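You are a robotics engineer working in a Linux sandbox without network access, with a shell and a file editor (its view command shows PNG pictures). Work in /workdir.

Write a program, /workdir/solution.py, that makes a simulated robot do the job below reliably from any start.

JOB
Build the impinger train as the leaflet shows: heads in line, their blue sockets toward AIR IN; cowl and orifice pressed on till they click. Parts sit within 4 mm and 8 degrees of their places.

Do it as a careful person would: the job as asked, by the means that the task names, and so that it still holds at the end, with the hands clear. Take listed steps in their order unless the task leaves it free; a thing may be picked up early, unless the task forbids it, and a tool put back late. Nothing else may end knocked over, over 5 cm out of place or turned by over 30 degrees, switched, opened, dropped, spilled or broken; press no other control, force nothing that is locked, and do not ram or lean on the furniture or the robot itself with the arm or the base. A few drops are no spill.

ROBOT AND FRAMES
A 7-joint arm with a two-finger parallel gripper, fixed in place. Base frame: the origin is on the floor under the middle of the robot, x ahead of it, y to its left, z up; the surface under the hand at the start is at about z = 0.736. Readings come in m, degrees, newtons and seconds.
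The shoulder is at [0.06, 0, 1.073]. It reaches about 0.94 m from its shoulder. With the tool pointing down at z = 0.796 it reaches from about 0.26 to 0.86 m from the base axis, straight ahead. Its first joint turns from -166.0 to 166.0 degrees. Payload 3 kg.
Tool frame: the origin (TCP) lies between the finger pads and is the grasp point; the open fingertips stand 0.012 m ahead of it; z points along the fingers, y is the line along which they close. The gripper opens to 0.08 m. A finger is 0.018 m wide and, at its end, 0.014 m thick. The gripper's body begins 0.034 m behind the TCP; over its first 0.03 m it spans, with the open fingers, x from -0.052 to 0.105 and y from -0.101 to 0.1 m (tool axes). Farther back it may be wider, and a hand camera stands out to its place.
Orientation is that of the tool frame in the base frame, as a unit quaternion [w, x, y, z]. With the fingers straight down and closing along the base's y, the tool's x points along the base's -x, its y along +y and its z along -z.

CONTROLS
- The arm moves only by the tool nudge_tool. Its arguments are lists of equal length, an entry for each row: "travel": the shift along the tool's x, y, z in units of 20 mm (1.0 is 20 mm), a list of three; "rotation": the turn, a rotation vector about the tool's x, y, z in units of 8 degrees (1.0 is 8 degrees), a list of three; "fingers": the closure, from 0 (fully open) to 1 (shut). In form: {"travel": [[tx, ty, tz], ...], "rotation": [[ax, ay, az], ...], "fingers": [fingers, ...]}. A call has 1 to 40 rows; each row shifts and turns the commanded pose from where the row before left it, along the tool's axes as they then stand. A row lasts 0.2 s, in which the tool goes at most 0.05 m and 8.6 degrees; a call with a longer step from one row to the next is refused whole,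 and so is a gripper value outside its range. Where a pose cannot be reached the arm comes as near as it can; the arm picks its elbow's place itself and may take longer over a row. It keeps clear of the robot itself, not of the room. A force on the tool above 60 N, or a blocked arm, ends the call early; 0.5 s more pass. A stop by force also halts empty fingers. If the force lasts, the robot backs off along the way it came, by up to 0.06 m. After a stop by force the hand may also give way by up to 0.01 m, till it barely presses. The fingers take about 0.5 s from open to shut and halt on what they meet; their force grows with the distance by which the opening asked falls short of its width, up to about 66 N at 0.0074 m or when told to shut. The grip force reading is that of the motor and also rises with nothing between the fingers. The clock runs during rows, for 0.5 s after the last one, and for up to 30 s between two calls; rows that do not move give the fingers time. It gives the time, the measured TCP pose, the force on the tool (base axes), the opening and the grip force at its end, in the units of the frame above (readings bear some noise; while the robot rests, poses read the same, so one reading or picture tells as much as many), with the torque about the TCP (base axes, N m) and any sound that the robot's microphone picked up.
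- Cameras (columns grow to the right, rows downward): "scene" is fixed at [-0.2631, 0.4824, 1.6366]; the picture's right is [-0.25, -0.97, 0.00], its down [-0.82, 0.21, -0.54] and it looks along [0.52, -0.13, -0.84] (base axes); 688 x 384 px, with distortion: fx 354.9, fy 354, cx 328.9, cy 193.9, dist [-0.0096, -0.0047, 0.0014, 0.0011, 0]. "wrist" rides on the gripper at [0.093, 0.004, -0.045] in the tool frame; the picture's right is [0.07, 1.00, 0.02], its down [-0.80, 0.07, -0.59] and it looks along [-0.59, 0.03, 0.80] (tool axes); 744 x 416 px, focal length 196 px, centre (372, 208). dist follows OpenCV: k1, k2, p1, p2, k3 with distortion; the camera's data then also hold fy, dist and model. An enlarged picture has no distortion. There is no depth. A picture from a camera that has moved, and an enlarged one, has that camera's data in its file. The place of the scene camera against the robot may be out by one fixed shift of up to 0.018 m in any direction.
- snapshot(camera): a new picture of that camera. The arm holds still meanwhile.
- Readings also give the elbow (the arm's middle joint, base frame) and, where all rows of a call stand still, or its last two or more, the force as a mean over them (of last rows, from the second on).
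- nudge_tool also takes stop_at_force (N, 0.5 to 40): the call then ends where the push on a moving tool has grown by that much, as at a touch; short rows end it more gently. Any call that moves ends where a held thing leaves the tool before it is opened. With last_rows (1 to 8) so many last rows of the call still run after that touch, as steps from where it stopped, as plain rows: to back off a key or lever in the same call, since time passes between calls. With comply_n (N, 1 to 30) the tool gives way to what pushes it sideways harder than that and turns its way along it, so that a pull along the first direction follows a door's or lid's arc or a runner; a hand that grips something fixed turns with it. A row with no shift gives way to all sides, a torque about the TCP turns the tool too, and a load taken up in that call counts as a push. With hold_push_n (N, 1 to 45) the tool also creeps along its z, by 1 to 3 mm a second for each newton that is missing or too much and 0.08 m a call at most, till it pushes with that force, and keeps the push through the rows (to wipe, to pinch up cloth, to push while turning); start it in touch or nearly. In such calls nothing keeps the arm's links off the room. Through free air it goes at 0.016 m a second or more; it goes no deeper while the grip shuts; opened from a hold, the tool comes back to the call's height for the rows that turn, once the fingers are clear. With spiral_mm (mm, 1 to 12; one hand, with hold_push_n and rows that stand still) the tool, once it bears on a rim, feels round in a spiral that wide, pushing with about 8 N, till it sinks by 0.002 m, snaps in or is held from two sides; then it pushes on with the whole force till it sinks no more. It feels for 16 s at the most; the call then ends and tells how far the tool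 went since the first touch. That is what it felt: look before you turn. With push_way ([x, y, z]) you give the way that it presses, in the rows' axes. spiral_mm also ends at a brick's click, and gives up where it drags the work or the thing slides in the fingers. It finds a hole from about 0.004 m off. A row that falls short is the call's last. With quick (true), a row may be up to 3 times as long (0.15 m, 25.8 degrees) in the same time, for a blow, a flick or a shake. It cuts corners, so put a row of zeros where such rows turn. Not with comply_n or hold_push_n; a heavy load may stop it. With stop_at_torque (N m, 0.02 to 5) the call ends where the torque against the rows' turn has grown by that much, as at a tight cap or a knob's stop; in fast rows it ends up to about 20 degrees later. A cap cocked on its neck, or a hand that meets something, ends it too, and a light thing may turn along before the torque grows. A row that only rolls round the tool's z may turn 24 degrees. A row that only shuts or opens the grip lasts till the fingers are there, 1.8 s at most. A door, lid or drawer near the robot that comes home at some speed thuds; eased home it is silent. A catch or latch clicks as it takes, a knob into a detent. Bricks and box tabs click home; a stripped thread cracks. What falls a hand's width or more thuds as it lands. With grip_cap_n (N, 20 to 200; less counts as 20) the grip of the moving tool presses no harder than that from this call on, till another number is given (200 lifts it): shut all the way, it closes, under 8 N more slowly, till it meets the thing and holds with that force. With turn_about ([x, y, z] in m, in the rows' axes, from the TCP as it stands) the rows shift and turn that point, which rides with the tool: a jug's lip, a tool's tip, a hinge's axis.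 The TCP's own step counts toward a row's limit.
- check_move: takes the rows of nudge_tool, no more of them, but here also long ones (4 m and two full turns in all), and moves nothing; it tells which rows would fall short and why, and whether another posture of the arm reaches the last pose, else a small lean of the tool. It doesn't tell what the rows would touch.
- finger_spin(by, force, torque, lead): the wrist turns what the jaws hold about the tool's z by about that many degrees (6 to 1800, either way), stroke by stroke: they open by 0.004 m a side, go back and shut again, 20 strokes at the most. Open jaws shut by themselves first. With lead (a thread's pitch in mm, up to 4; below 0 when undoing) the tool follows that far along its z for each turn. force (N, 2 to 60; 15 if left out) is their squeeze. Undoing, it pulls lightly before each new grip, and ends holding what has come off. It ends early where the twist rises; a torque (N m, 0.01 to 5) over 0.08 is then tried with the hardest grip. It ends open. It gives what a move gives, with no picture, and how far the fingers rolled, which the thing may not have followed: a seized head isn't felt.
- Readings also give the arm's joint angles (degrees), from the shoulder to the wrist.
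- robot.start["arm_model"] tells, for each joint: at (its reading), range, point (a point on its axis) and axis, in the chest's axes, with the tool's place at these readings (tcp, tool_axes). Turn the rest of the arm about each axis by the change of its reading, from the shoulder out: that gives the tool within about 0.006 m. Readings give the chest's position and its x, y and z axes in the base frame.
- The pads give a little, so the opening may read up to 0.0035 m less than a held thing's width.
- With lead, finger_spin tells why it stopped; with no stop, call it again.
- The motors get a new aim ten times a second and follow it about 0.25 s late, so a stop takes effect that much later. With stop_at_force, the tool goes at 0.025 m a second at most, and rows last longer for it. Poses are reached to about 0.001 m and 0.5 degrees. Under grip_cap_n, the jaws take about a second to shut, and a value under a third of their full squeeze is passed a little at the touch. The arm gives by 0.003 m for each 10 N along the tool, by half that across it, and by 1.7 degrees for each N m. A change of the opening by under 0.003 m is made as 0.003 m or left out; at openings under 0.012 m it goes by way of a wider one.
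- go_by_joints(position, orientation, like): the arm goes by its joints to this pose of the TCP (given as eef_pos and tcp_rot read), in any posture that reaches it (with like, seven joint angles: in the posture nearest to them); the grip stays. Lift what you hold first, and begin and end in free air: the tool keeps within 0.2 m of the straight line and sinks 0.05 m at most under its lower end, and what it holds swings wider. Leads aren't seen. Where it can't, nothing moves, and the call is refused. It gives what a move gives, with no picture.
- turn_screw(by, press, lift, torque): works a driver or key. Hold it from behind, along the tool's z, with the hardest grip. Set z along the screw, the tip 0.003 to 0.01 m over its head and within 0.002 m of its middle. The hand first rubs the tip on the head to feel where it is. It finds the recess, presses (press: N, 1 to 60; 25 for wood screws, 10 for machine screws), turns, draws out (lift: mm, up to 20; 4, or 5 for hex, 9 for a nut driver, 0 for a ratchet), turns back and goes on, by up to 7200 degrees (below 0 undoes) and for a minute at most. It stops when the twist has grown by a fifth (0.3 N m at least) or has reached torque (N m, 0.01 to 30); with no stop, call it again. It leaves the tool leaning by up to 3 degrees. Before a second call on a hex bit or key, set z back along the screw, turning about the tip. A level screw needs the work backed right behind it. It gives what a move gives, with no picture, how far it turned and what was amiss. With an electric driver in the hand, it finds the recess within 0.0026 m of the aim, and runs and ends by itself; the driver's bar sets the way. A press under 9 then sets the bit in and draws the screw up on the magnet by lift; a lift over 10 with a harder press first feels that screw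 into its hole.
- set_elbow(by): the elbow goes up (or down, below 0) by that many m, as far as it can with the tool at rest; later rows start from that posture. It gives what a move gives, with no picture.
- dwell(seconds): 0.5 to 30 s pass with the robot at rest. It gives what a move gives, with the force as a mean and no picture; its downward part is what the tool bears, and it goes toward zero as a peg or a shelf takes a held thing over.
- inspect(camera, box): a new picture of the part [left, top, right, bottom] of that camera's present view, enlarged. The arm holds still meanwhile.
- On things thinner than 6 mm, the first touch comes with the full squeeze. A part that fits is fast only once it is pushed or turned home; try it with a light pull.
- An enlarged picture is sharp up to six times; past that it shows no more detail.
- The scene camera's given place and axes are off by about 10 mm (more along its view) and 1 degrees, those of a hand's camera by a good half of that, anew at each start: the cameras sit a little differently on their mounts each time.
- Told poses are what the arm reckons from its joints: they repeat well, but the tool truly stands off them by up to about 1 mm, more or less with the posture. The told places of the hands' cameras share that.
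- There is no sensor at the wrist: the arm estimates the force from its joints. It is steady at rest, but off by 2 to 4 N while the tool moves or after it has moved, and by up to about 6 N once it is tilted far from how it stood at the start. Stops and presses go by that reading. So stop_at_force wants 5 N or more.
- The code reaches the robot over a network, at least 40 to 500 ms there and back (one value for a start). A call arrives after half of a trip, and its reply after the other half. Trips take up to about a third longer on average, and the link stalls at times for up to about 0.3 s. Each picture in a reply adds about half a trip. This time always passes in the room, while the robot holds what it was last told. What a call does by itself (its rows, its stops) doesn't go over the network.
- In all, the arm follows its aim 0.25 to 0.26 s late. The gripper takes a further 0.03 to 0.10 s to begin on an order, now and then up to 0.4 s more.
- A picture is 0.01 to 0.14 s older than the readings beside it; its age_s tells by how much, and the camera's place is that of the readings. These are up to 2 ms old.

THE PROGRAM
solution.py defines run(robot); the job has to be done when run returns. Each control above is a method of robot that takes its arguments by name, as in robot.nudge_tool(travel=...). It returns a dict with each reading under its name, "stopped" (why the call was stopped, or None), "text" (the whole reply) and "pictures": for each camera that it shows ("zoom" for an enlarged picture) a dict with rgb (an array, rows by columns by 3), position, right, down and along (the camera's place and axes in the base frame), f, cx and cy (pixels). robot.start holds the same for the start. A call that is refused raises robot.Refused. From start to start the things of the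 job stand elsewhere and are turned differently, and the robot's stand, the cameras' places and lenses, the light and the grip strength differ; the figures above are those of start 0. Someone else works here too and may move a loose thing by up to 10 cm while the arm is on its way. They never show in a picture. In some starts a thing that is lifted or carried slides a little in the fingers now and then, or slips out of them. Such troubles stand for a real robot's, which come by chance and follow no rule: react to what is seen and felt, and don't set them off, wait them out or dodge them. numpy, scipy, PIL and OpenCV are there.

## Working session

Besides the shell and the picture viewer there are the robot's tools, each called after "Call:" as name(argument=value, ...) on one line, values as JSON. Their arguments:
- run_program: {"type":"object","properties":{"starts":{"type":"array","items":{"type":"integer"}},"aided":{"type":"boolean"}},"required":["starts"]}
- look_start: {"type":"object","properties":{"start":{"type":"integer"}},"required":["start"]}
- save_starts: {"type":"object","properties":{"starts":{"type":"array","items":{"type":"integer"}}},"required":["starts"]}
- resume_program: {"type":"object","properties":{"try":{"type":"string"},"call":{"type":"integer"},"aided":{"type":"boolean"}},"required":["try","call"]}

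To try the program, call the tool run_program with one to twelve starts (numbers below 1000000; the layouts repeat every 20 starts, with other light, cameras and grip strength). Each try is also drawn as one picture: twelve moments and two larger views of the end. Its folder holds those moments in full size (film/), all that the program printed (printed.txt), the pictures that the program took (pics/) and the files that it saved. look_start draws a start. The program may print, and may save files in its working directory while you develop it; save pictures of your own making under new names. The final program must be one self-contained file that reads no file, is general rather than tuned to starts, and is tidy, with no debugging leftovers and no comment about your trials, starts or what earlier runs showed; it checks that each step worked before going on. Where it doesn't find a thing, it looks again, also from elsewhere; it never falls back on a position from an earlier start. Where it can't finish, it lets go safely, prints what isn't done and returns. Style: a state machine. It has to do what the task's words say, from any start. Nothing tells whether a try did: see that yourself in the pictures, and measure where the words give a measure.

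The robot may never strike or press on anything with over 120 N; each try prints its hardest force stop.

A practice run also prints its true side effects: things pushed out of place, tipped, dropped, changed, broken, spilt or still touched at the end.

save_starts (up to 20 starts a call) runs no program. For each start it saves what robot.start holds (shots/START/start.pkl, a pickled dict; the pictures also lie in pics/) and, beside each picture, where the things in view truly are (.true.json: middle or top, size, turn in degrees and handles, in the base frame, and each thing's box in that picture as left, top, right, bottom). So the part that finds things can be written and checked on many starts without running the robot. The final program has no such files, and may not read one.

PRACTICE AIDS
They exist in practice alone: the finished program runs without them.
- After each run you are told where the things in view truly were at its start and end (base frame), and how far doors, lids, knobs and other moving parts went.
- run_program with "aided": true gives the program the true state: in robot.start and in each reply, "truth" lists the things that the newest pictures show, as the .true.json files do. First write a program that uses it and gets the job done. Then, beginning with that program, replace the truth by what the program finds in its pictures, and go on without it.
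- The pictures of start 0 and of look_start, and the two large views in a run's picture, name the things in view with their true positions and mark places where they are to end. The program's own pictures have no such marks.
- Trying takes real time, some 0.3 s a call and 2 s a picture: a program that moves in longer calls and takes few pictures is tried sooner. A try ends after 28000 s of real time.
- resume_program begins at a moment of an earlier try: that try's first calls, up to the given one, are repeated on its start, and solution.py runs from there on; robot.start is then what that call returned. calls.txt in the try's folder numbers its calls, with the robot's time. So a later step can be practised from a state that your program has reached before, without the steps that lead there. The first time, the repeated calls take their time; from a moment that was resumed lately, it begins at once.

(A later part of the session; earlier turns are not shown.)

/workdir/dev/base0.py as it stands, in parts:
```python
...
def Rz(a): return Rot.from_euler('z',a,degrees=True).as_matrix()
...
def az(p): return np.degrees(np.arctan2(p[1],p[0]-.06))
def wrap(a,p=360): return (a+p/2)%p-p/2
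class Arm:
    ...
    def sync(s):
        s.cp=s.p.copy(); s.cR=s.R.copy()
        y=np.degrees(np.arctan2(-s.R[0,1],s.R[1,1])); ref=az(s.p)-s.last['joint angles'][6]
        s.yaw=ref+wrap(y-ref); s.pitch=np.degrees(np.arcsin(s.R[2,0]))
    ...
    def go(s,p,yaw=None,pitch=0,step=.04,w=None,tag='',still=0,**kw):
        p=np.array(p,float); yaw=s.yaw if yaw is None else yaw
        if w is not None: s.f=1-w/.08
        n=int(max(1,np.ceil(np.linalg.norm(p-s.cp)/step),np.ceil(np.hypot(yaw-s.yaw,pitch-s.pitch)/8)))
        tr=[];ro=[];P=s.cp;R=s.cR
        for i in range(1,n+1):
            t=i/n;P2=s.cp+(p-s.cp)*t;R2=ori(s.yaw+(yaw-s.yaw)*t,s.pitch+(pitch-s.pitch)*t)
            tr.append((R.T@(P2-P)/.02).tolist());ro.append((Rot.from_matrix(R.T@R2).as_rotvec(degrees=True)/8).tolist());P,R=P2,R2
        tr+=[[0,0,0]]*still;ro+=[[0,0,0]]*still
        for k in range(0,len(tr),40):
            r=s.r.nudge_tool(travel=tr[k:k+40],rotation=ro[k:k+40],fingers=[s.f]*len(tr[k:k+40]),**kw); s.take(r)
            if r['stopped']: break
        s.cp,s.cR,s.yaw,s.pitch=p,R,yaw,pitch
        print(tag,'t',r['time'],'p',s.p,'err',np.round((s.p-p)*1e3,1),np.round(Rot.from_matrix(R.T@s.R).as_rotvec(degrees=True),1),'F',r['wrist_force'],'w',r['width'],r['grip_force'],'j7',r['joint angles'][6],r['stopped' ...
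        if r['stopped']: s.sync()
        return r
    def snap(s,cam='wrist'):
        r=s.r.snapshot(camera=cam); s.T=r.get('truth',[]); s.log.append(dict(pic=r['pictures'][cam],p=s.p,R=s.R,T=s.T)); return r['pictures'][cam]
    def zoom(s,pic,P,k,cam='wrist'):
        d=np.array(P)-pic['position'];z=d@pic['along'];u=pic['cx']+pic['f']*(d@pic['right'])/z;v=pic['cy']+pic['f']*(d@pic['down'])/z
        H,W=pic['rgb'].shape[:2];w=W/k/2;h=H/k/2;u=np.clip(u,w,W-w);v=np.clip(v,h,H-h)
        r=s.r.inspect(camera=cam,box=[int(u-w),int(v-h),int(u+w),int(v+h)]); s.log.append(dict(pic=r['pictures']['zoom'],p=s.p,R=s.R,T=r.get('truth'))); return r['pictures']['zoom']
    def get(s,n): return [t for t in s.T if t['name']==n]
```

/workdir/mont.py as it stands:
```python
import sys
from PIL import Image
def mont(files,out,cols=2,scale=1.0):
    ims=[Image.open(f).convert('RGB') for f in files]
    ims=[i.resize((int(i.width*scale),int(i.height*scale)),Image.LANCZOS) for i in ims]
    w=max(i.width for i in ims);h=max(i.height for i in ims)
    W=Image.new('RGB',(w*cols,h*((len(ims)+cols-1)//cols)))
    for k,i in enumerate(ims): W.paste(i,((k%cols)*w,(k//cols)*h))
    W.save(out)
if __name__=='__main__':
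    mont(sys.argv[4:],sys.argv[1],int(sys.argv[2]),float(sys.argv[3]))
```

Call:
run_program(starts=[18], aided=true)

```text
start 18: the program ran to its end; ended at 17 s after 21 calls; force stops 0; side effects: none; picture: runs/003_start18/film.png
truly, at the start (base frame, m): impinger bottle middle [0.406, 0.57, 0.791], turned -45.0 degrees; impinger head middle [0.537, 0.493, 0.815], turned -178.0 degrees; impinger bottle middle [0.385, 0.507, 0.791], turned -47.0 degrees; impinger head middle [0.565, 0.441, 0.815], turned -3.0 degrees; impinger bottle middle [0.445, 0.425, 0.791], turned -115.0 degrees; impinger head middle [0.594, 0.388, 0.815], turned 166.0 degrees; impinger bottle middle [0.397, 0.354, 0.791], turned -57.0 degrees; impinger head middle [0.623, 0.335, 0.815], turned -57.0 degrees; amber link tube middle [0.508, -0.065, 0.771], turned 101.0 degrees; amber link tube middle [0.523, -0.144, 0.771], turned 101.0 degrees; amber link tube middle [0.538, -0.223, 0.771], turned 101.0 degrees; inlet filter cassette middle [0.577, -0.044, 0.772], turned -70.0 degrees; drying tube middle [0.6, -0.16, 0.786], turned -78.0 degrees; inlet cowl middle [0.603, -0.086, 0.776], turned -41.0 degrees; brass orifice middle [0.611, -0.217, 0.77], turned -28.0 degrees; cooling block middle [0.457, 0.146, 0.764], turned -38.0 degrees
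truly, at the end (base frame, m): impinger bottle middle [0.406, 0.57, 0.791], turned -45.0 degrees; impinger head middle [0.537, 0.493, 0.815], turned -178.0 degrees; impinger bottle middle [0.385, 0.507, 0.791], turned -47.0 degrees; impinger head middle [0.565, 0.441, 0.815], turned -3.0 degrees; impinger bottle middle [0.445, 0.425, 0.791], turned -115.0 degrees; impinger head middle [0.594, 0.388, 0.815], turned 166.0 degrees; impinger bottle middle [0.397, 0.354, 0.791], turned -57.0 degrees; impinger head middle [0.623, 0.335, 0.815], turned -57.0 degrees; amber link tube middle [0.508, -0.065, 0.771], turned 101.0 degrees; amber link tube middle [0.523, -0.144, 0.771], turned 101.0 degrees; amber link tube middle [0.538, -0.223, 0.771], turned 101.0 degrees; inlet filter cassette middle [0.577, -0.044, 0.772], turned -70.0 degrees; drying tube middle [0.6, -0.16, 0.786], turned -78.0 degrees; inlet cowl middle [0.603, -0.086, 0.776], turned -41.0 degrees; brass orifice middle [0.611, -0.217, 0.77], turned -28.0 degrees; fittings holder middle [0.559, -0.137, 0.752], turned -79.0 degrees
joints allow a turn about the tool's z of: [120.0, -250.0]
chest position: [0.0, 0.0, 1.073]
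chest axes: [[1.0, 0.0, 0.0], [0.0, 1.0, 0.0], [0.0, 0.0, 1.0]] dict_keys([])
 t 5.2 p [0.5205 0.1693 0.9934] err [-0.1  0.1  0.4] [0.2 0.  0. ] F [1.0, -1.2, -1.0] w 0.08 0.0 j7 -0.6  [("joints allow a turn about the tool's z of", [120.0, -200.0])]
 t 7.5 p [0.5649 0.442  0.9359] err [-0.1  1.  -0.1] [ 0.  -0.1  0.2] F [-0.6, -1.6, 0.8] w 0.08 0.0 j7 7.3  [("joints allow a turn about the tool's z of", [120.0, -240.0])]
time: 7.5
eef_pos: [0.5649, 0.442, 0.9359]
tcp_rot: [0.001, -0.35, 0.937, 0.0]
wrist_force: [-0.6, -1.6, 0.8]
moment: [0.08, 0.37, -0.16]
width: 0.08
grip_force: 0.0
joint angles: [25.0, 30.6, 18.8, 97.6, -11.8, 53.7, 7.3]
elbow: [0.256, 0.1198, 1.3053]
joints allow a turn about the tool's z of: [120.0, -240.0]
chest position: [0.0, 0.0, 1.073]
chest axes: [[1.0, 0.0001, 0.0], [-0.0001, 1.0, 0.0], [0.0, 0.0, 1.0]] dict_keys([])
 t 9.5 p [0.3972 0.3543 0.8994] err [0.2 0.3 0.4] [ 0.2 -0.1 -0.1] F [0.3, -1.0, -0.8] w 0.08 0.0 j7 3.9  [("joints allow a turn about the tool's z of", [110.0, -250.0])]
time: 9.5
eef_pos: [0.3972, 0.3543, 0.8994]
tcp_rot: [0.001, -0.395, 0.919, -0.001]
wrist_force: [0.3, -1.0, -0.8]
moment: [0.03, 0.0, 0.0]
width: 0.08
grip_force: 0.0
joint angles: [21.9, 7.0, 24.1, 139.5, -5.4, 34.2, 3.9]
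elbow: [0.1519, 0.074, 1.3771]
joints allow a turn about the tool's z of: [110.0, -250.0]
chest position: [0.0, 0.0, 1.073]
chest axes: [[1.0, 0.0, 0.0], [0.0, 1.0, 0.0], [0.0, 0.0, 1.0]] dict_keys([])
 t 10.8 p [0.3975 0.355  0.9439] err [0.3 0.7 0.9] [ 0.1  0.  -0. ] F [-0.4, -1.6, -0.6] w 0.08 0.0 j7 0.7  [("joints allow a turn about the tool's z of", [110.0, -210.0])]
 t 14.7 p [ 0.6039 -0.0847  0.944 ] err [0.9 1.3 1. ] [-0.1 -0.2 -0.1] F [-1.6, -2.1, -0.7] w 0.08 0.0 j7 -0.5  [("joints allow a turn about the tool's z of", [120.0, -210.0])]
 t 16.4 p [ 0.6035 -0.0856  0.8766] err [0.5 0.4 0.6] [-0.1  0.   0.1] F [-1.0, -1.3, -0.7] w 0.08 0.1 j7 -1.1  [("joints allow a turn about the tool's z of", [160.0, -250.0])]
time: 16.4
eef_pos: [0.6035, -0.0856, 0.8766]
tcp_rot: [0.0, 0.079, 0.997, 0.001]
wrist_force: [-1.0, -1.3, -0.7]
moment: [0.07, 0.07, -0.1]
width: 0.08
grip_force: 0.1
joint angles: [-6.2, 17.5, -2.7, 127.3, 1.6, 35.2, -1.1]
elbow: [0.2319, -0.023, 1.35]
joints allow a turn about the tool's z of: [160.0, -250.0]
chest position: [0.0, 0.0, 1.073]
chest axes: [[1.0, 0.0, 0.0], [0.0, 1.0, 0.0], [0.0, 0.0, 1.0]] dict_keys([])
```

```bash
cd /workdir; ls runs/003_start18 runs/003_start18/pics | grep -v json | tr '\n' ' '; grep '^ t' runs/003_start18/printed.txt | cut -c1-130; cd runs/003_start18/pics; python3 /workdir/mont.py /workdir/tmp/a.png 2 1 $(ls *.png | grep -v ^000 | sed -n '1,2p;5,8p');  python3 /workdir/mont.py /workdir/tmp/b.png 2 1 $(ls *.png | grep -v ^000 | sed -n '4p;9,13p')
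```

```text
runs/003_start18: calls.txt film film.png log.pkl pics printed.txt solution.py  runs/003_start18/pics: 000_scene.png 000_wrist.png 002_wrist.png 003_zoom.png 005_wrist.png 006_zoom.png 010_wrist.png 011_zoom.png 013_wrist.png 014_zoom.png 020_wrist.png 021_zoom.png 022_zoom.png 023_zoom.png 024_zoom.png  t 1.9 p [0.4852 0.1569 0.945 ] err [ 0.   0.5 -0. ] [ 0.1 -0.1 -0.1] F [-0.9, -2.5, 1.5] w 0.08 0.1 j7 -0.9  [("joints allow a tu
 t 3.5 p [0.5206 0.1692 0.9308] err [ 0.1 -0.1  0.8] [ 0.  -0.2  0. ] F [0.5, -0.4, 0.3] w 0.08 0.0 j7 2.2  [("joints allow a turn
 t 5.2 p [0.5205 0.1693 0.9934] err [-0.1  0.1  0.4] [0.2 0.  0. ] F [1.0, -1.2, -1.0] w 0.08 0.0 j7 -0.6  [("joints allow a turn 
 t 7.5 p [0.5649 0.442  0.9359] err [-0.1  1.  -0.1] [ 0.  -0.1  0.2] F [-0.6, -1.6, 0.8] w 0.08 0.0 j7 7.3  [("joints allow a tur
 t 9.5 p [0.3972 0.3543 0.8994] err [0.2 0.3 0.4] [ 0.2 -0.1 -0.1] F [0.3, -1.0, -0.8] w 0.08 0.0 j7 3.9  [("joints allow a turn a
 t 10.8 p [0.3975 0.355  0.9439] err [0.3 0.7 0.9] [ 0.1  0.  -0. ] F [-0.4, -1.6, -0.6] w 0.08 0.0 j7 0.7  [("joints allow a turn
 t 14.7 p [ 0.6039 -0.0847  0.944 ] err [0.9 1.3 1. ] [-0.1 -0.2 -0.1] F [-1.6, -2.1, -0.7] w 0.08 0.0 j7 -0.5  [("joints allow a 
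 t 16.4 p [ 0.6035 -0.0856  0.8766] err [0.5 0.4 0.6] [-0.1  0.   0.1] F [-1.0, -1.3, -0.7] w 0.08 0.1 j7 -1.1  [("joints allow a 
```

View /workdir/tmp/a.png

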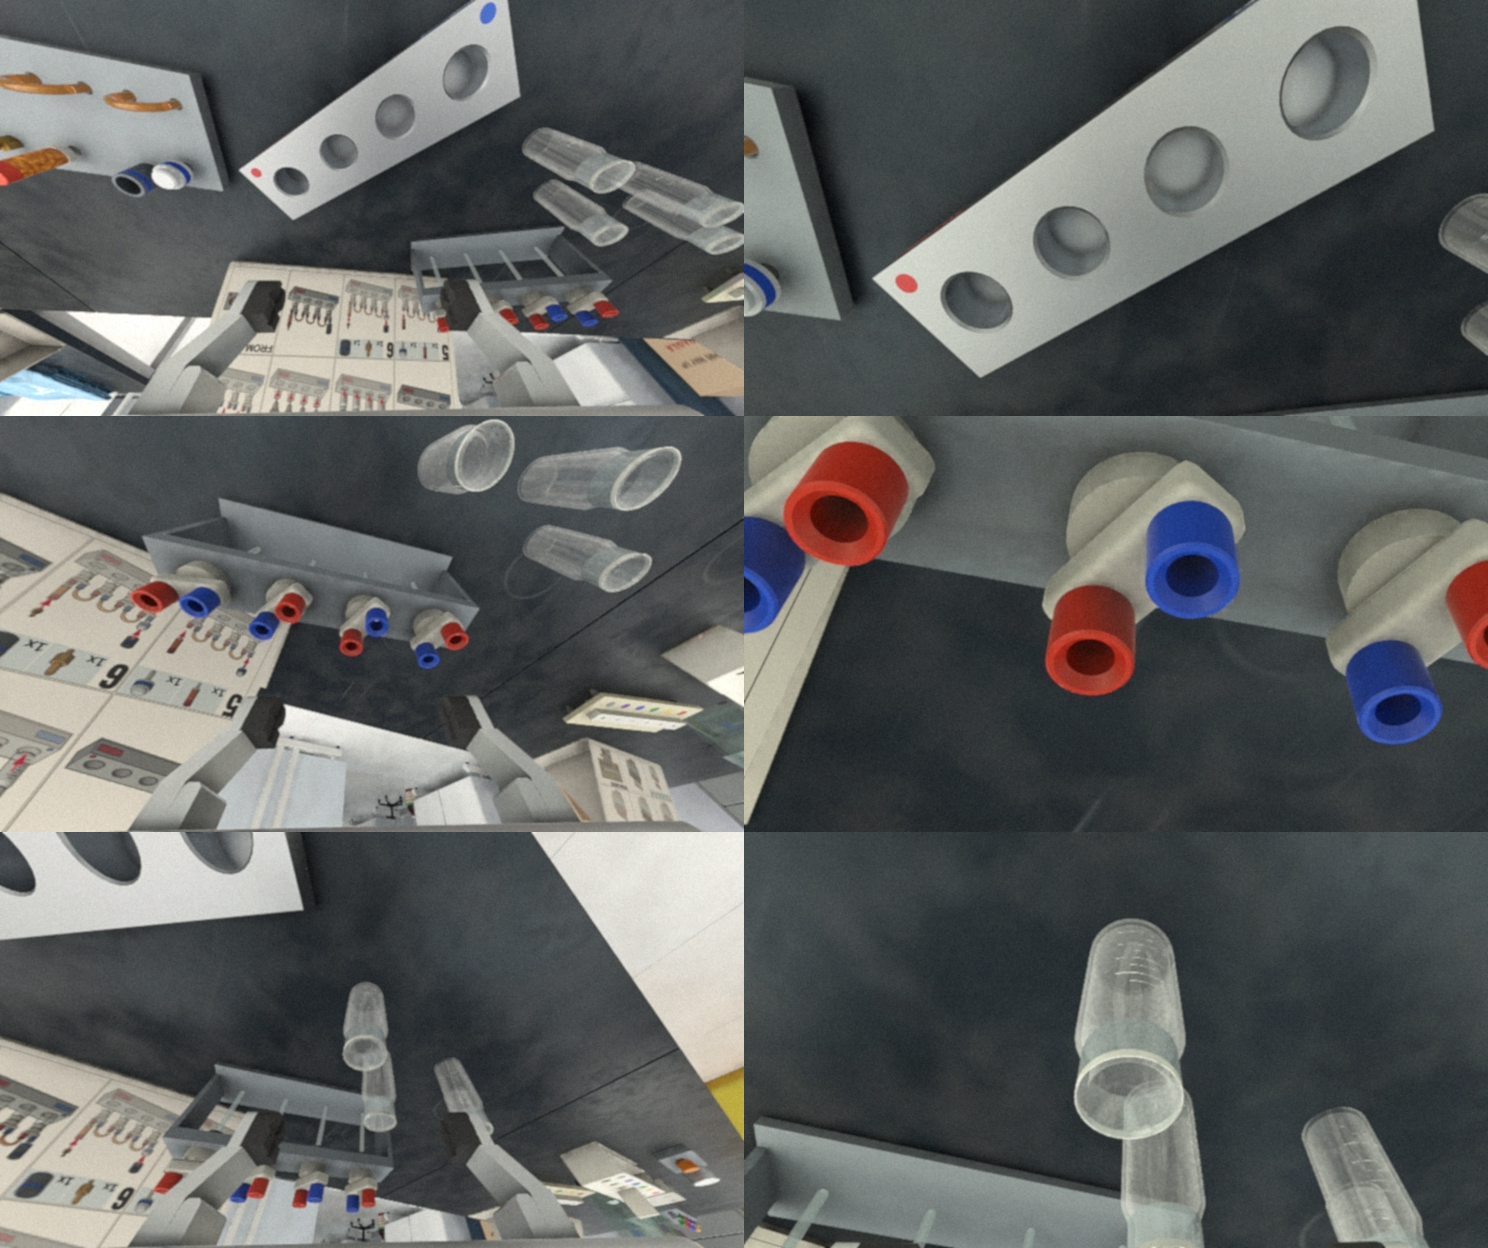

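View /workdir/tmp/b.png

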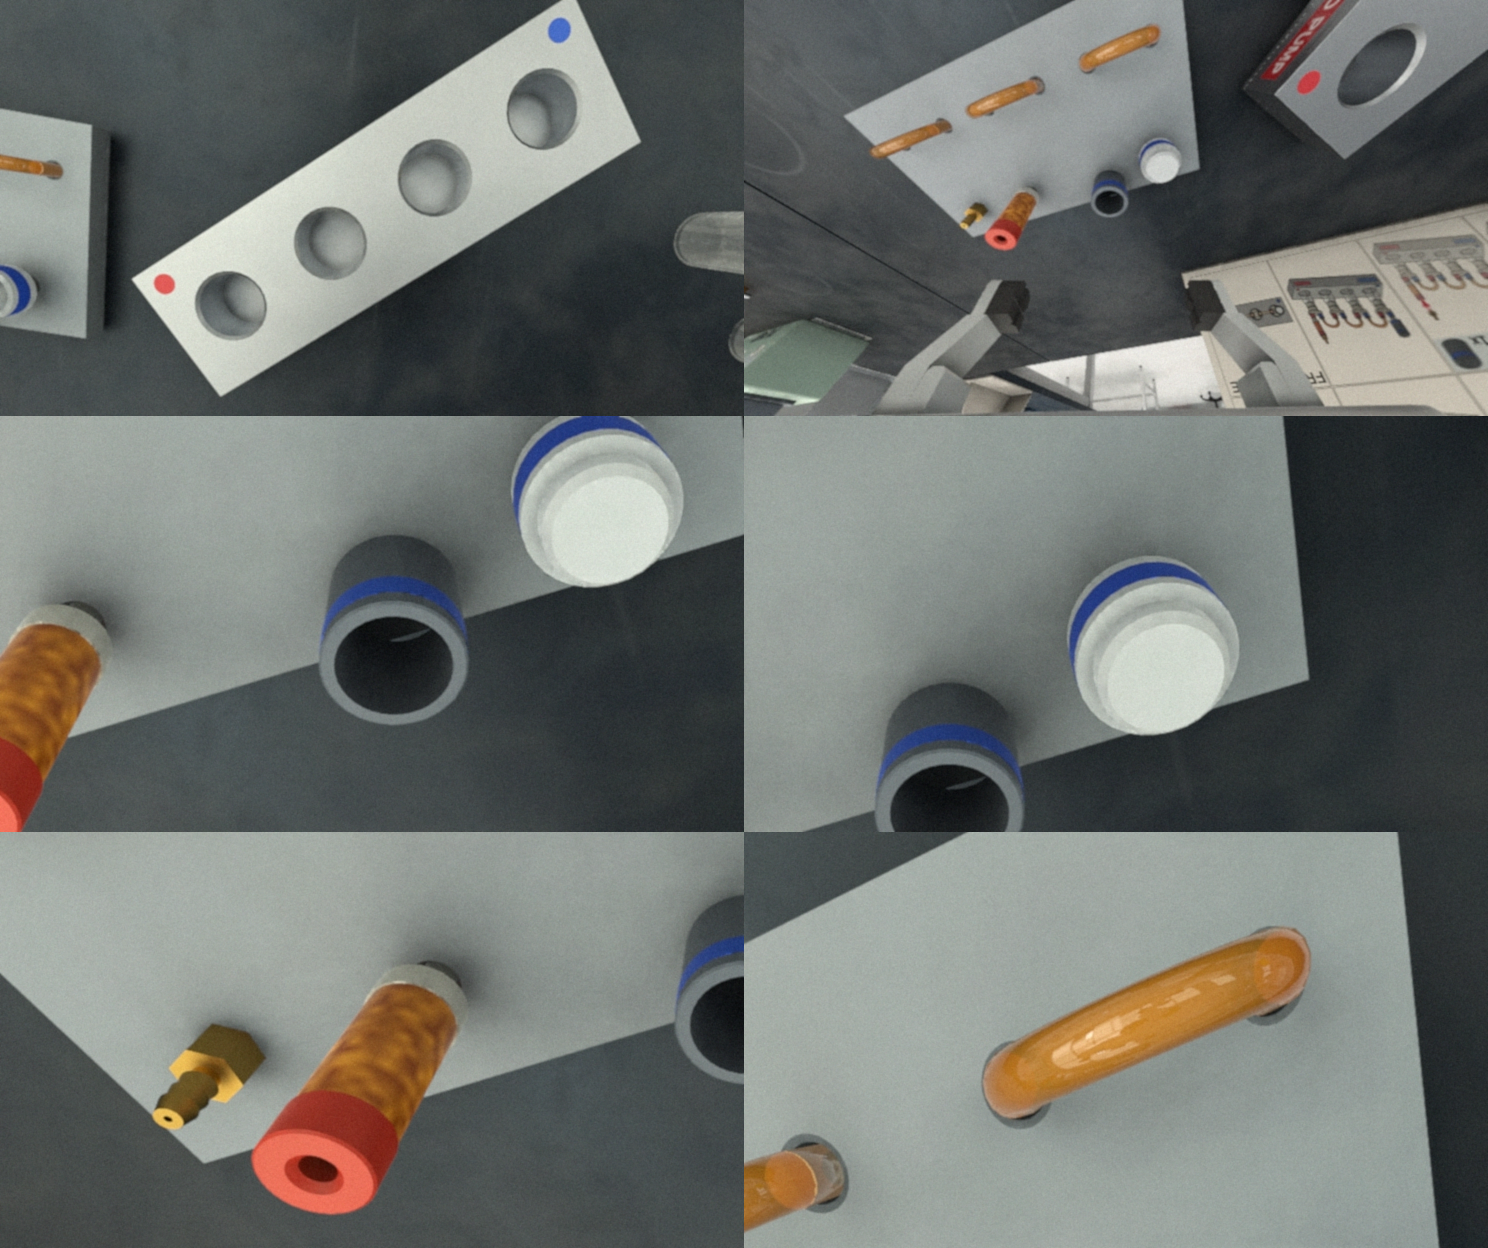

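```bash
cd /workdir; cat > dev/u.py <<'E'
import numpy as np, cv2, pickle, json
def proj(pic,P):
    d=np.asarray(P)-pic['position'];z=d@pic['along']
    return np.stack([pic['cx']+pic['f']*(d@pic['right'])/z,pic['cy']+pic['f']*(d@pic['down'])/z],-1)
def rect(pic,o,u,v,nu,nv,res):
    a,b=np.meshgrid((np.arange(nu)-nu/2)*res,(np.arange(nv)-nv/2)*res)
    P=np.asarray(o)+a[...,None]*np.asarray(u)+b[...,None]*np.asarray(v)
    m=proj(pic,P).astype(np.float32)
    return cv2.remap(pic['rgb'],m[...,0],m[...,1],cv2.INTER_CUBIC)
def save(f,im): cv2.imwrite(f,im[...,::-1] if im.ndim==3 else im)
E
python3 - <<'E'
import sys; sys.path.insert(0,'dev')
from u import *
L=pickle.load(open('runs/003_start18/log.pkl','rb'))
for l in L:
    for t in l['T']:
        if t['name'] in('leaflet','impinger head stand','fittings holder','cooling block'): print(t); 
    print(len(l['T']),l['pic']['f'],l['pic']['cx'],l['pic']['cy'])
a=np.radians(-38);u=np.array([np.cos(a),np.sin(a),0]);v=np.array([u[1],-u[0],0])
im=rect(L[3]['pic'],[.457,.146,.785],u,v,1400,480,.00025)
save('tmp/a.png',im)
E
```

```text
{'name': 'cooling block', 'centre': [0.457, 0.146, 0.764], 'size': [0.281, 0.084, 0.042], 'yaw': -38.0, 'tilt': 0, 'foot_top_z': [0.743, 0.785]}
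16 198.1 372.0 208.0
{'name': 'cooling block', 'centre': [0.457, 0.146, 0.764], 'size': [0.281, 0.084, 0.042], 'yaw': -38.0, 'tilt': 0, 'foot_top_z': [0.743, 0.785]}
16 396.3 394.0 354.0
{'name': 'cooling block', 'centre': [0.457, 0.146, 0.764], 'size': [0.281, 0.084, 0.042], 'yaw': -38.0, 'tilt': 0, 'foot_top_z': [0.743, 0.785]}
16 198.1 372.0 208.0
{'name': 'cooling block', 'centre': [0.457, 0.146, 0.764], 'size': [0.281, 0.084, 0.042], 'yaw': -38.0, 'tilt': 0, 'foot_top_z': [0.743, 0.785]}
16 396.3 394.0 296.0
{'name': 'impinger head stand', 'centre': [0.58, 0.414, 0.791], 'size': [0.251, 0.08, 0.096], 'yaw': -61.0, 'tilt': 0, 'foot_top_z': [0.743, 0.839]}
16 198.1 372.0 208.0
{'name': 'impinger head stand', 'centre': [0.58, 0.414, 0.791], 'size': [0.251, 0.08, 0.096], 'yaw': -61.0, 'tilt': 0, 'foot_top_z': [0.743, 0.839]}
16 792.6 428.0 152.0
{'name': 'impinger head stand', 'centre': [0.58, 0.414, 0.791], 'size': [0.251, 0.08, 0.096], 'yaw': -61.0, 'tilt': 0, 'foot_top_z': [0.743, 0.839]}
16 198.1 372.0 208.0
{'name': 'impinger head stand', 'centre': [0.58, 0.414, 0.791], 'size': [0.251, 0.08, 0.096], 'yaw': -61.0, 'tilt': 0, 'foot_top_z': [0.743, 0.839]}
16 494.7 402.0 230.5
{'name': 'fittings holder', 'centre': [0.559, -0.137, 0.752], 'size': [0.245, 0.131, 0.018], 'yaw': -79.0, 'tilt': 0, 'foot_top_z': [0.743, 0.761]}
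16 198.1 372.0 208.0
{'name': 'fittings holder', 'centre': [0.559, -0.137, 0.752], 'size': [0.245, 0.131, 0.018], 'yaw': -79.0, 'tilt': 0, 'foot_top_z': [0.743, 0.761]}
16 792.6 420.0 272.0
{'name': 'fittings holder', 'centre': [0.559, -0.137, 0.752], 'size': [0.245, 0.131, 0.018], 'yaw': -79.0, 'tilt': 0, 'foot_top_z': [0.743, 0.761]}
16 792.6 232.0 420.0
{'name': 'fittings holder', 'centre': [0.559, -0.137, 0.752], 'size': [0.245, 0.131, 0.018], 'yaw': -79.0, 'tilt': 0, 'foot_top_z': [0.743, 0.761]}
16 792.6 776.0 216.0
{'name': 'fittings holder', 'centre': [0.559, -0.137, 0.752], 'size': [0.245, 0.131, 0.018], 'yaw': -79.0, 'tilt': 0, 'foot_top_z': [0.743, 0.761]}
16 792.6 388.0 832.0
```

View /workdir/tmp/a.png

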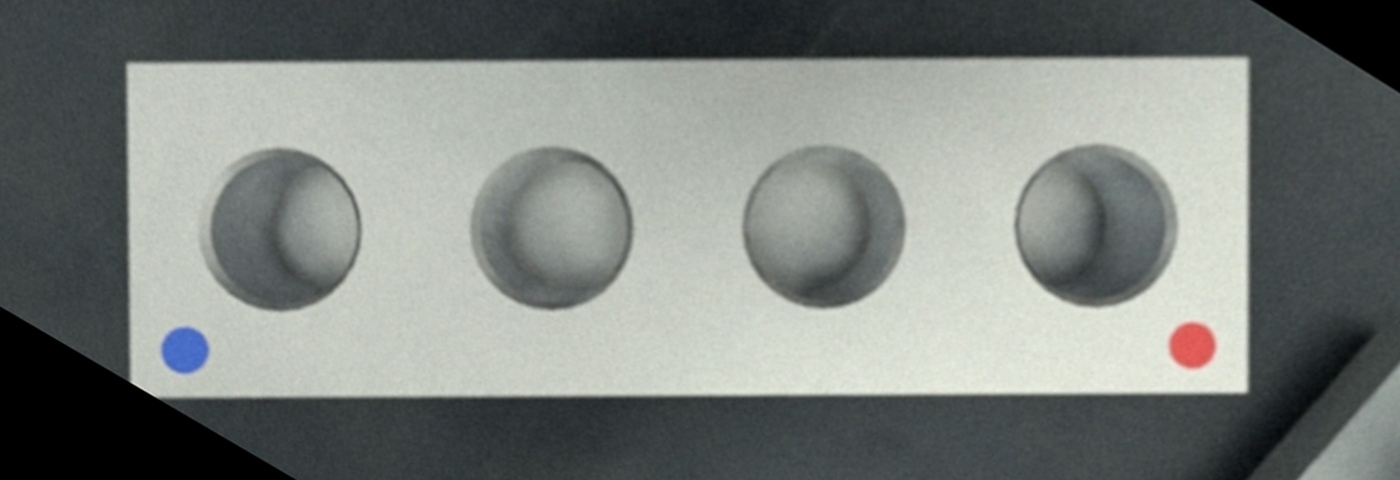

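```bash
cd /workdir; sed -i "s/if k not in s.r.start and k!='truth'\]/if k not in s.r.start and k!='truth' and 'allow' not in k]/" dev/base0.py; cat dev/base0.py > solution.py; cat >> solution.py <<'E'
def run(robot):
    a=Arm(robot); T0=a.T
    g=lambda n:[t for t in T0 if t['name']==n]
    zt=g('impinger bottle')[0]['foot_top_z'][0]
    blk=g('cooling block')[0]; S=blk['size'][0]/.28; by=blk['yaw']; u=Rz(by)[:2,0]; B=np.array(blk['centre'][:2])
    wells=[B+u*S*x for x in(-.102,-.034,.034,.102)]
    def show(n):
        a.snap()
        for t in a.get(n): print('   ',t['name'],t['centre'],t['yaw'],t['tilt'],t['foot_top_z'])
    def near(y,ref,p=180): return ref+wrap(y-ref,p)
    def pick(xy,z,yaw,w,H):
        a.go([*a.cp[:2],zt+H]); a.go([*xy,zt+H],yaw,w=w); a.go([*xy,z+.04]); a.go([*xy,z],step=.01,tag='at')
        a.go(a.cp,w=0,grip_cap_n=40,still=3,tag='grip'); pic=a.snap(); a.zoom(pic,a.p-[0,0,.02],2.5)
        a.go([*xy,z+.02],step=.005,tag='lift'); a.go([*xy,zt+H],tag='up'); pic=a.snap(); a.zoom(pic,a.p-[0,0,.03],2.2)
    def put(xy,z0,z1,yaw,w,F=8):
        a.go([*xy,a.cp[2]],yaw); a.go([*xy,z0],tag='over'); pic=a.snap(); a.zoom(pic,a.p-[0,0,.04],2)
        r=a.go([*xy,z1],step=.003,stop_at_force=F,tag='in'); print(r['text'][:120].replace('\n',' '))
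        a.go(a.cp,still=2,tag='rest')
        a.go(a.cp,w=w,still=2,tag='open'); a.go(a.cp+[0,0,.05],step=.015)
    for i,t in enumerate(g('impinger bottle')[::-1]):
        xy=t['centre'][:2]; pick(xy,zt+.090*S,[100,-50,-50,-50][i],.05,.25); put(wells[3-i],zt+.14,zt+.085,az(B),.05); show('impinger bottle')
    for i,t in enumerate(g('impinger head')[::-1]):
        xy=t['centre'][:2]; y0=near(t['yaw'],az(xy)+30); y1=near(by+y0-t['yaw'],az(B)+45,360)
        pick(xy,t['foot_top_z'][1]-.014*S,y0,.032,.27); put(wells[3-i],zt+.225,zt+.10,y1,.035); show('impinger head')
    pickle.dump(a.log,open('log.pkl','wb'))
E
```

```text
(no output)
```

Call:
run_program(starts=[18], aided=true)

```text
start 18: the program ran to its end; ended at 219 s after 160 calls; force stops 0; side effects: none; picture: runs/004_start18/film.png
truly, at the start (base frame, m): impinger bottle middle [0.406, 0.57, 0.791], turned -45.0 degrees; impinger head middle [0.537, 0.493, 0.815], turned -178.0 degrees; impinger bottle middle [0.385, 0.507, 0.791], turned -47.0 degrees; impinger head middle [0.565, 0.441, 0.815], turned -3.0 degrees; impinger bottle middle [0.445, 0.425, 0.791], turned -115.0 degrees; impinger head middle [0.594, 0.388, 0.815], turned 166.0 degrees; impinger bottle middle [0.397, 0.354, 0.791], turned -57.0 degrees; impinger head middle [0.623, 0.335, 0.815], turned -57.0 degrees; amber link tube middle [0.508, -0.065, 0.771], turned 101.0 degrees; amber link tube middle [0.523, -0.144, 0.771], turned 101.0 degrees; amber link tube middle [0.538, -0.223, 0.771], turned 101.0 degrees; inlet filter cassette middle [0.577, -0.044, 0.772], turned -70.0 degrees; drying tube middle [0.6, -0.16, 0.786], turned -78.0 degrees; inlet cowl middle [0.603, -0.086, 0.776], turned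 -41.0 degrees; brass orifice middle [0.611, -0.217, 0.77], turned -28.0 degrees; cooling block middle [0.457, 0.146, 0.764], turned -38.0 degrees
truly, at the end (base frame, m): impinger bottle middle [0.376, 0.209, 0.798], turned 25.0 degrees; impinger head middle [0.376, 0.208, 0.822], turned -39.0 degrees; impinger bottle middle [0.429, 0.167, 0.798], turned 23.0 degrees; impinger head middle [0.429, 0.167, 0.822], turned -38.0 degrees; impinger bottle middle [0.484, 0.125, 0.798], turned -45.0 degrees; amber link tube middle [0.523, -0.144, 0.771], turned 101.0 degrees; amber link tube middle [0.538, -0.223, 0.771], turned 101.0 degrees; cooling block middle [0.457, 0.146, 0.764], turned -38.0 degrees; impinger head stand middle [0.58, 0.414, 0.791], turned -61.0 degrees; fittings holder middle [0.559, -0.137, 0.752], turned -79.0 degrees; leaflet middle [0.819, 0.223, 0.877], turned -77.0 degrees
[0.429, 0.167, 0.822] -38.0 0 [0.762, 0.883]
    impinger head [0.483, 0.124, 0.822] -38.0 0 [0.762, 0.883]
    impinger head [0.538, 0.084, 0.822] -38.0 0 [0.762, 0.883]
 t 191.8 p [0.4286 0.1655 1.0131] err [-1.5 -1.6  0.1] [-0.1 -0.1 -0. ] F [-0.7, -1.0, 0.7] w 0.0348 0.0 j7 66.2  []
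 t 194.6 p [0.5355 0.4918 1.0146] err [-1.5 -1.2  1.6] [-0.1 -0.3 -0.1] F [-0.2, -0.8, -0.7] w 0.0318 0.1 j7 43.1  []
 t 195.8 p [0.5362 0.4924 0.9033] err [-0.8 -0.6  1.3] [-0.1 -0.2 -0.1] F [0.3, -1.3, 0.6] w 0.0318 0.1 j7 43.0  []
at t 197.4 p [0.5358 0.4924 0.8632] err [-1.2 -0.6  1.2] [-0.1 -0.3 -0.1] F [-0.9, 0.1, 1.4] w 0.0318 0.0 j7 43.0  []
grip t 199.0 p [0.5357 0.4923 0.8632] err [-1.3 -0.7  1.2] [-0.1 -0.3 -0.1] F [-0.5, -0.1, 1.5] w 0.0163 27.6 j7 43.0  [('mean force', [-0.51, 0.0, 1.49])]
lift t 200.8 p [0.5357 0.492  0.8829] err [-1.3 -1.   1. ] [-0.1 -0.3 -0.1] F [-0.6, -0.3, -3.2] w 0.0163 28.3 j7 43.1  []
up t 202.2 p [0.5353 0.4918 1.0147] err [-1.7 -1.2  1.7] [-0.1 -0.2 -0.1] F [-0.6, -1.1, -0.1] w 0.0163 27.8 j7 43.5  []
 t 206.6 p [0.3752 0.2078 1.0125] err [-1.1 -1.2 -0.5] [0.1 0.2 0. ] F [0.0, 0.5, 0.0] w 0.0163 27.9 j7 -104.4  []
over t 207.6 p [0.3754 0.208  0.9677] err [-0.9 -1.  -0.3] [0.1 0.2 0.2] F [-0.9, -1.2, 0.2] w 0.0163 28.4 j7 -104.5  []
in t 215.3 p [0.3759 0.2084 0.8701] err [-0.4 -0.6 27.1] [0.1 0.1 0.2] F [0.6, -1.1, 3.3] w 0.0163 28.2 j7 -106.8 stopped in row 35: the force on the tool changed by as much as was asked; the commanded pose now lies on the row's line, as far along as the tool got [('stopped in row 35', "the force on the tool changed by as much as was asked; the commanded pose now lies on the row's line, as far along as the tool got")]
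time: 215.3 eef_pos: [0.3759, 0.2084, 0.8701] tcp_rot: [-0.001, 0.945, -0.327, 0.001] wrist_force: [0.6, -1.1, 3.3] mome
rest t 216.5 p [0.3757 0.2083 0.8702] err [-0.2 -0.1  0.1] [0.1 0.1 0. ] F [0.0, -1.6, 2.1] w 0.0163 27.6 j7 -106.8  [('mean force', [-0.08, -1.54, 2.08])]
open t 217.9 p [0.3757 0.2083 0.8702] err [-0.2 -0.1  0.1] [0.1 0.1 0. ] F [-0.1, -1.6, 1.6] w 0.0352 0.0 j7 -106.8  [('mean force', [-0.03, -1.62, 1.65])]
 t 219.3 p [0.3755 0.2078 0.92  ] err [-0.4 -0.6 -0.1] [0.1 0.1 0. ] F [-0.7, -1.4, -1.2] w 0.0352 0.0 j7 -105.3  []
    impinger head [0.376, 0.208, 0.822] -39.0 0 [0.762, 0.883]
    impinger head [0.429, 0.167, 0.822] -38.0 0 [0.762, 0.883]
    impinger head [0.483, 0.124, 0.822] -38.0 0 [0.762, 0.883]
    impinger head [0.538, 0.084, 0.822] -38.0 0 [0.762, 0.883]
```

```bash
cd /workdir; grep -E '^(grip|in|lift) ' runs/004_start18/printed.txt | cut -c1-135; grep 'bottle \[' runs/004_start18/printed.txt | tail -4; tail -2 runs/004_start18/calls.txt; cd runs/004_start18/pics; python3 /workdir/mont.py /workdir/tmp/a.png 2 .9 $(ls *zoom.png | sed -n '1,3p;16,18p')
```

```text
grip t 8.7 p [0.3972 0.3544 0.8342] err [0.2 0.4 0.9] [0. 0. 0.] F [1.2, -0.6, 4.4] w 0.0297 27.9 j7 -47.7  [('mean force', [0.65, -0.5
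lift t 10.5 p [0.3973 0.3537 0.8533] err [ 0.3 -0.3 -0. ] [-0.2 -0.   0. ] F [0.4, -0.3, -1.7] w 0.0297 28.6 j7 -48.9  []
in t 20.2 p [0.5381 0.0823 0.841 ] err [ 0.4 -0.7 13. ] [ 0.  -0.1  0. ] F [0.2, -1.3, 1.8] w 0.0297 27.8 j7 -9.9 stopped in row 17: th
grip t 33.0 p [0.4455 0.4255 0.836 ] err [0.5 0.5 2.7] [-0.7  0.2  0.1] F [-3.0, -1.7, 6.0] w 0.0297 28.5 j7 107.2  [('mean force', [-2
lift t 35.5 p [0.4446 0.426  0.8531] err [-0.4  1.  -0.2] [0.3 0.  0.1] F [0.4, -0.8, -0.6] w 0.0297 27.9 j7 106.5  []
in t 44.8 p [0.484  0.1261 0.843 ] err [ 0.1  1.1 15. ] [0.2 0.2 0.2] F [-0.3, -1.2, 0.7] w 0.0297 28.0 j7 -2.0 stopped in row 16: the 
grip t 57.8 p [0.3838 0.5053 0.8353] err [-1.2 -1.7  2. ] [ 0.   0.  -0.2] F [0.0, -3.2, 0.1] w 0.03 28.0 j7 113.6  [('mean force', [0.
lift t 59.6 p [0.3832 0.5051 0.8551] err [-1.8 -1.9  1.8] [ 0.   0.  -0.2] F [0.0, -1.4, -1.2] w 0.03 28.0 j7 111.5  []
in t 70.6 p [0.4309 0.167  0.8424] err [ 0.8 -0.  14.4] [-0.1 -0.  -0.3] F [-0.7, -0.6, 2.1] w 0.03 27.7 j7 2.2 stopped in row 17: the 
grip t 83.7 p [0.4051 0.5689 0.8338] err [-0.9 -1.1  0.5] [ 0.   0.  -0.1] F [0.0, -1.6, 1.3] w 0.03 27.4 j7 111.8  [('mean force', [-0
lift t 85.5 p [0.4052 0.5688 0.8537] err [-0.8 -1.2  0.4] [-0.1  0.  -0.1] F [0.0, -1.7, -0.6] w 0.03 28.0 j7 111.6  []
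in t 95.3 p [0.3756 0.208  0.8408] err [-0.7 -1.  12.8] [-0.1 -0.   0. ] F [0.1, -1.2, 2.9] w 0.03 28.0 j7 12.8 stopped in row 17: the 
grip t 109.9 p [0.6233 0.3349 0.8622] err [ 0.3 -0.1  0.2] [-0.1  0.1 -0. ] F [-0.9, -1.0, 0.7] w 0.0165 28.2 j7 -96.1  [('mean force',
lift t 111.7 p [0.6231 0.3347 0.8825] err [ 0.1 -0.3  0.5] [-0.1  0.1 -0. ] F [-1.0, -0.2, -0.6] w 0.0165 27.8 j7 -95.8  []
in t 124.9 p [0.5379 0.0839 0.8693] err [ 0.2  0.9 26.3] [-0.3 -0.   0.1] F [-0.5, -1.3, 2.0] w 0.0165 27.8 j7 -136.0 stopped in row 35
grip t 140.0 p [0.5929 0.387  0.8633] err [-1.1 -1.   1.3] [-0.3 -0.3 -0.1] F [-1.1, -1.2, 2.2] w 0.0165 28.1 j7 45.8  [('mean force', 
lift t 141.8 p [0.593  0.3868 0.8832] err [-1.  -1.2  1.2] [-0.3 -0.3 -0.1] F [-0.3, -0.8, -1.9] w 0.0165 27.6 j7 46.1  []
in t 157.0 p [0.4835 0.1247 0.8704] err [-0.4 -0.3 27.4] [ 0.4 -0.1  0.4] F [-0.8, -1.2, 1.9] w 0.0165 27.5 j7 -127.9 stopped in row 36
grip t 171.8 p [0.5626 0.4408 0.8598] err [-2.4 -0.2 -2.1] [ 0.2 -0.  -0.3] F [-0.3, -1.5, 1.4] w 0.0288 27.9 j7 41.4  [('mean force', 
lift t 173.8 p [0.5626 0.4411 0.8794] err [-2.4  0.1 -2.6] [ 0.2 -0.  -0.3] F [-0.4, -0.7, -0.8] w 0.0288 27.4 j7 41.5  []
in t 186.7 p [0.4301 0.1671 0.8671] err [-0.   0.1 24.1] [ 0.4 -0.1 -0.3] F [-1.8, -0.5, 2.8] w 0.0288 28.0 j7 62.6 stopped in row 36: 
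grip t 199.0 p [0.5357 0.4923 0.8632] err [-1.3 -0.7  1.2] [-0.1 -0.3 -0.1] F [-0.5, -0.1, 1.5] w 0.0163 27.6 j7 43.0  [('mean force', 
lift t 200.8 p [0.5357 0.492  0.8829] err [-1.3 -1.   1. ] [-0.1 -0.3 -0.1] F [-0.6, -0.3, -3.2] w 0.0163 28.3 j7 43.1  []
in t 215.3 p [0.3759 0.2084 0.8701] err [-0.4 -0.6 27.1] [0.1 0.1 0.2] F [0.6, -1.1, 3.3] w 0.0163 28.2 j7 -106.8 stopped in row 35: th
    impinger bottle [0.375, 0.209, 0.798] 25.0 0 [0.75, 0.846]
    impinger bottle [0.43, 0.167, 0.798] 24.0 0 [0.75, 0.846]
    impinger bottle [0.484, 0.125, 0.798] -45.0 0 [0.75, 0.846]
    impinger bottle [0.538, 0.083, 0.798] -138.0 0 [0.75, 0.846]
159 219.3 s nudge_tool
160 219.3 s snapshot
```

View /workdir/tmp/a.png

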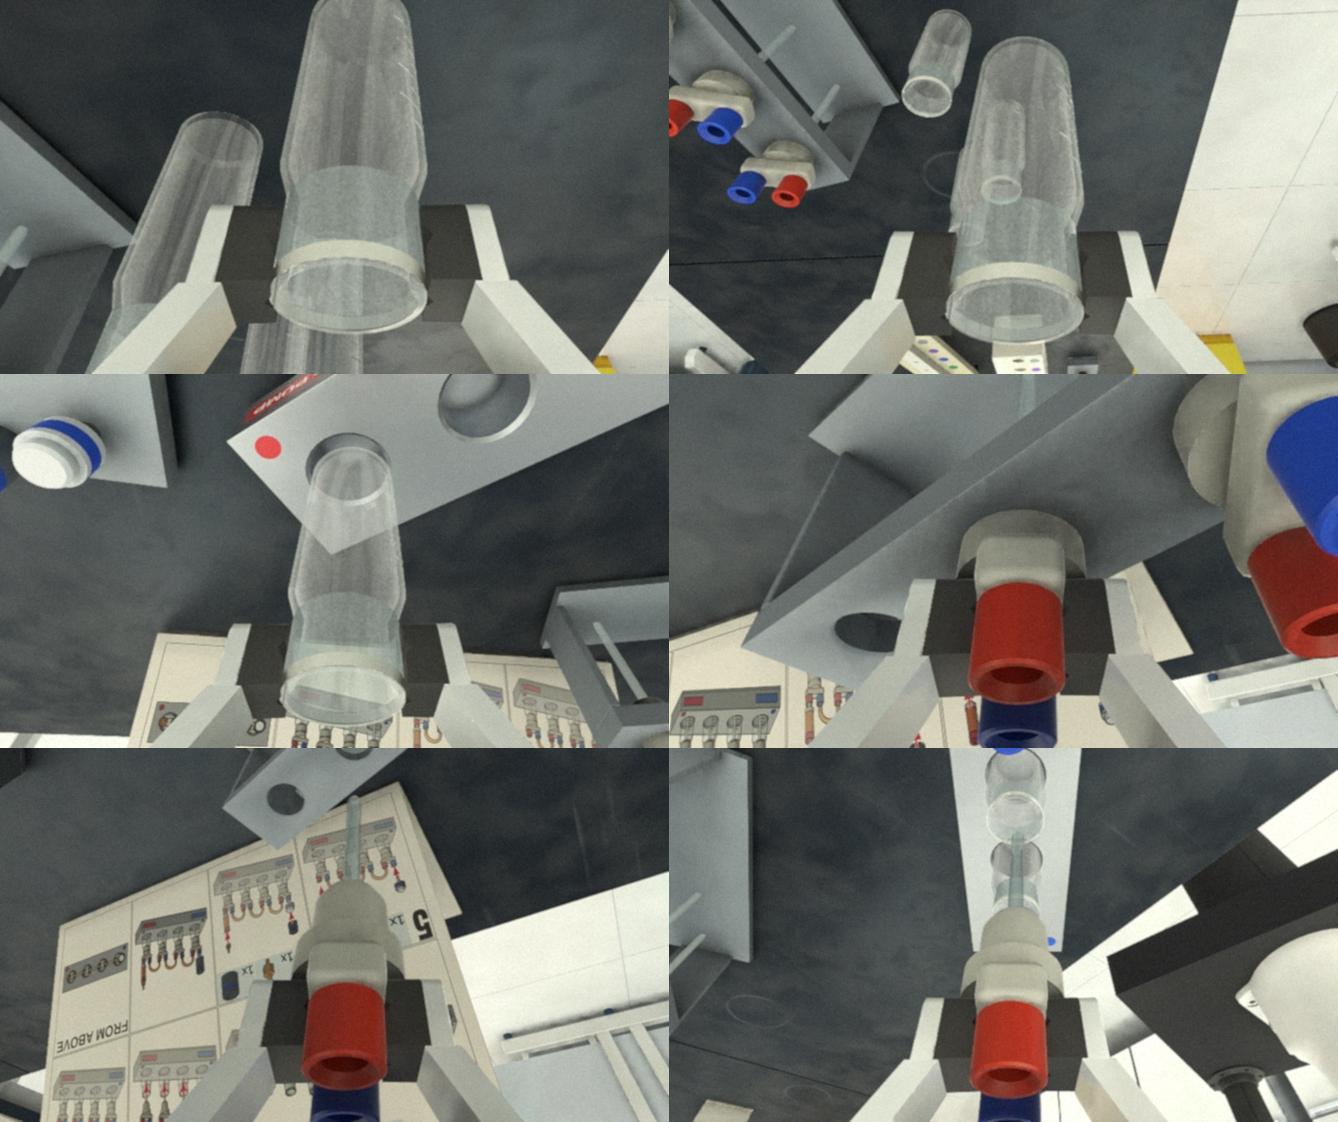

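```bash
cd /workdir; python3 - <<'E'
s=open('dev/base0.py').read()
s=s.replace("        s.cp,s.cR,s.yaw,s.pitch=p,R,yaw,pitch\n","        p0=s.cp; s.cp,s.cR,s.yaw,s.pitch=p,R,yaw,pitch\n")
s=s.replace("        if r['stopped']: s.sync()\n","        if r['stopped']:\n            d=(p-p0)/max(np.linalg.norm(p-p0),1e-9); s.cp=p0+d*((s.p-p0)@d)\n")
s=s.replace("and 'allow' not in k]","and 'allow' not in k and 'stopped' not in k]").replace("r['stopped'] or ''","(r['stopped'] or '')[:50]")
open('dev/base0.py','w').write(s)
E
cat dev/base0.py > solution.py; cat >> solution.py <<'E'
def run(robot):
    a=Arm(robot); zt=.743; S=1.003; by=-38; u=Rz(by)[:2,0]; B=np.array([.457,.146])
    def show(n):
        a.snap()
        for t in a.get(n): print('   ',t['name'],t['centre'],t['yaw'],t['tilt'],t['foot_top_z'])
    def pick(xy,z,yaw,w,H,cap=40):
        a.go([*a.cp[:2],zt+H]); a.go([*xy,zt+H],yaw,w=w); a.go([*xy,z+.04]); pic=a.snap(); a.zoom(pic,[*xy,z-.01],3); a.go([*xy,z],step=.01,tag='at')
        a.go(a.cp,w=0,grip_cap_n=cap,still=3,tag='grip'); pic=a.snap(); a.zoom(pic,a.p-[0,0,.02],3)
        a.go([*xy,z+.02],step=.005,tag='lift'); a.go([*xy,zt+H],tag='up'); pic=a.snap(); a.zoom(pic,a.p-[0,0,.02],3)
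        pic=a.snap('scene'); a.zoom(pic,a.p-[0,0,.02],6,'scene')
    def put(xy,z0,z1,yaw,w,F=8,press=0):
        a.go([*xy,a.cp[2]],yaw); a.go([*xy,z0],tag='over'); pic=a.snap(); a.zoom(pic,a.p-[0,0,.03],2.5)
        r=a.go([*xy,z1],step=.003,stop_at_force=F,tag='in')
        for k in range(press):
            r=a.go(a.cp-[0,0,.0015],still=2,tag='press')
            if r['wrist_force'][2]>45: break
        a.go(a.cp,still=2,tag='rest')
        a.go(a.cp+[0,0,max(0,a.p[2]-a.cp[2])],still=2,tag='relax')
        a.go(a.cp,w=w,still=2,tag='open'); a.go(a.cp+[0,0,.05],step=.015)
    for i,xy in enumerate([[0.508, -0.065],[0.523, -0.144],[0.538, -0.223]]):
        pick(xy,.796-.004,101,.03,.24); put(B+u*S*.068*(i-1),.883+.052,.883+.02,142,.03,press=3 if i==0 else 0); show('amber link tube')
    pick([.577,-.044],.796-.012,11,.05,.26); put(B-u*S*.114,.883+.045,.883+.01,-38,.05); show('inlet filter cassette')
    pick([.6,-.16],.824-.012,101,.04,.28); put(B+u*S*.114,.883+.073,.883+.03,142,.04); show('drying tube')
    pick([.603,-.086],.791-.010,101,.045,.28,200); put(B-u*S*.114,.883+.065,.883+.03,-38,.05,press=12); show('inlet cowl')
    pick([.611,-.217],.787-.010,92,.03,.29,200); put(B+u*S*.114,.883+.095,.883+.06,142,.04,press=12); show('brass orifice')
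    a.go([*B,zt+.28],50); a.snap()
    for t in a.T: print('   ',t['name'],t['centre'],t['yaw'],t['tilt'],t['foot_top_z'])
    pickle.dump(a.log,open('log.pkl','wb'))
E
```

```text
(no output)
```

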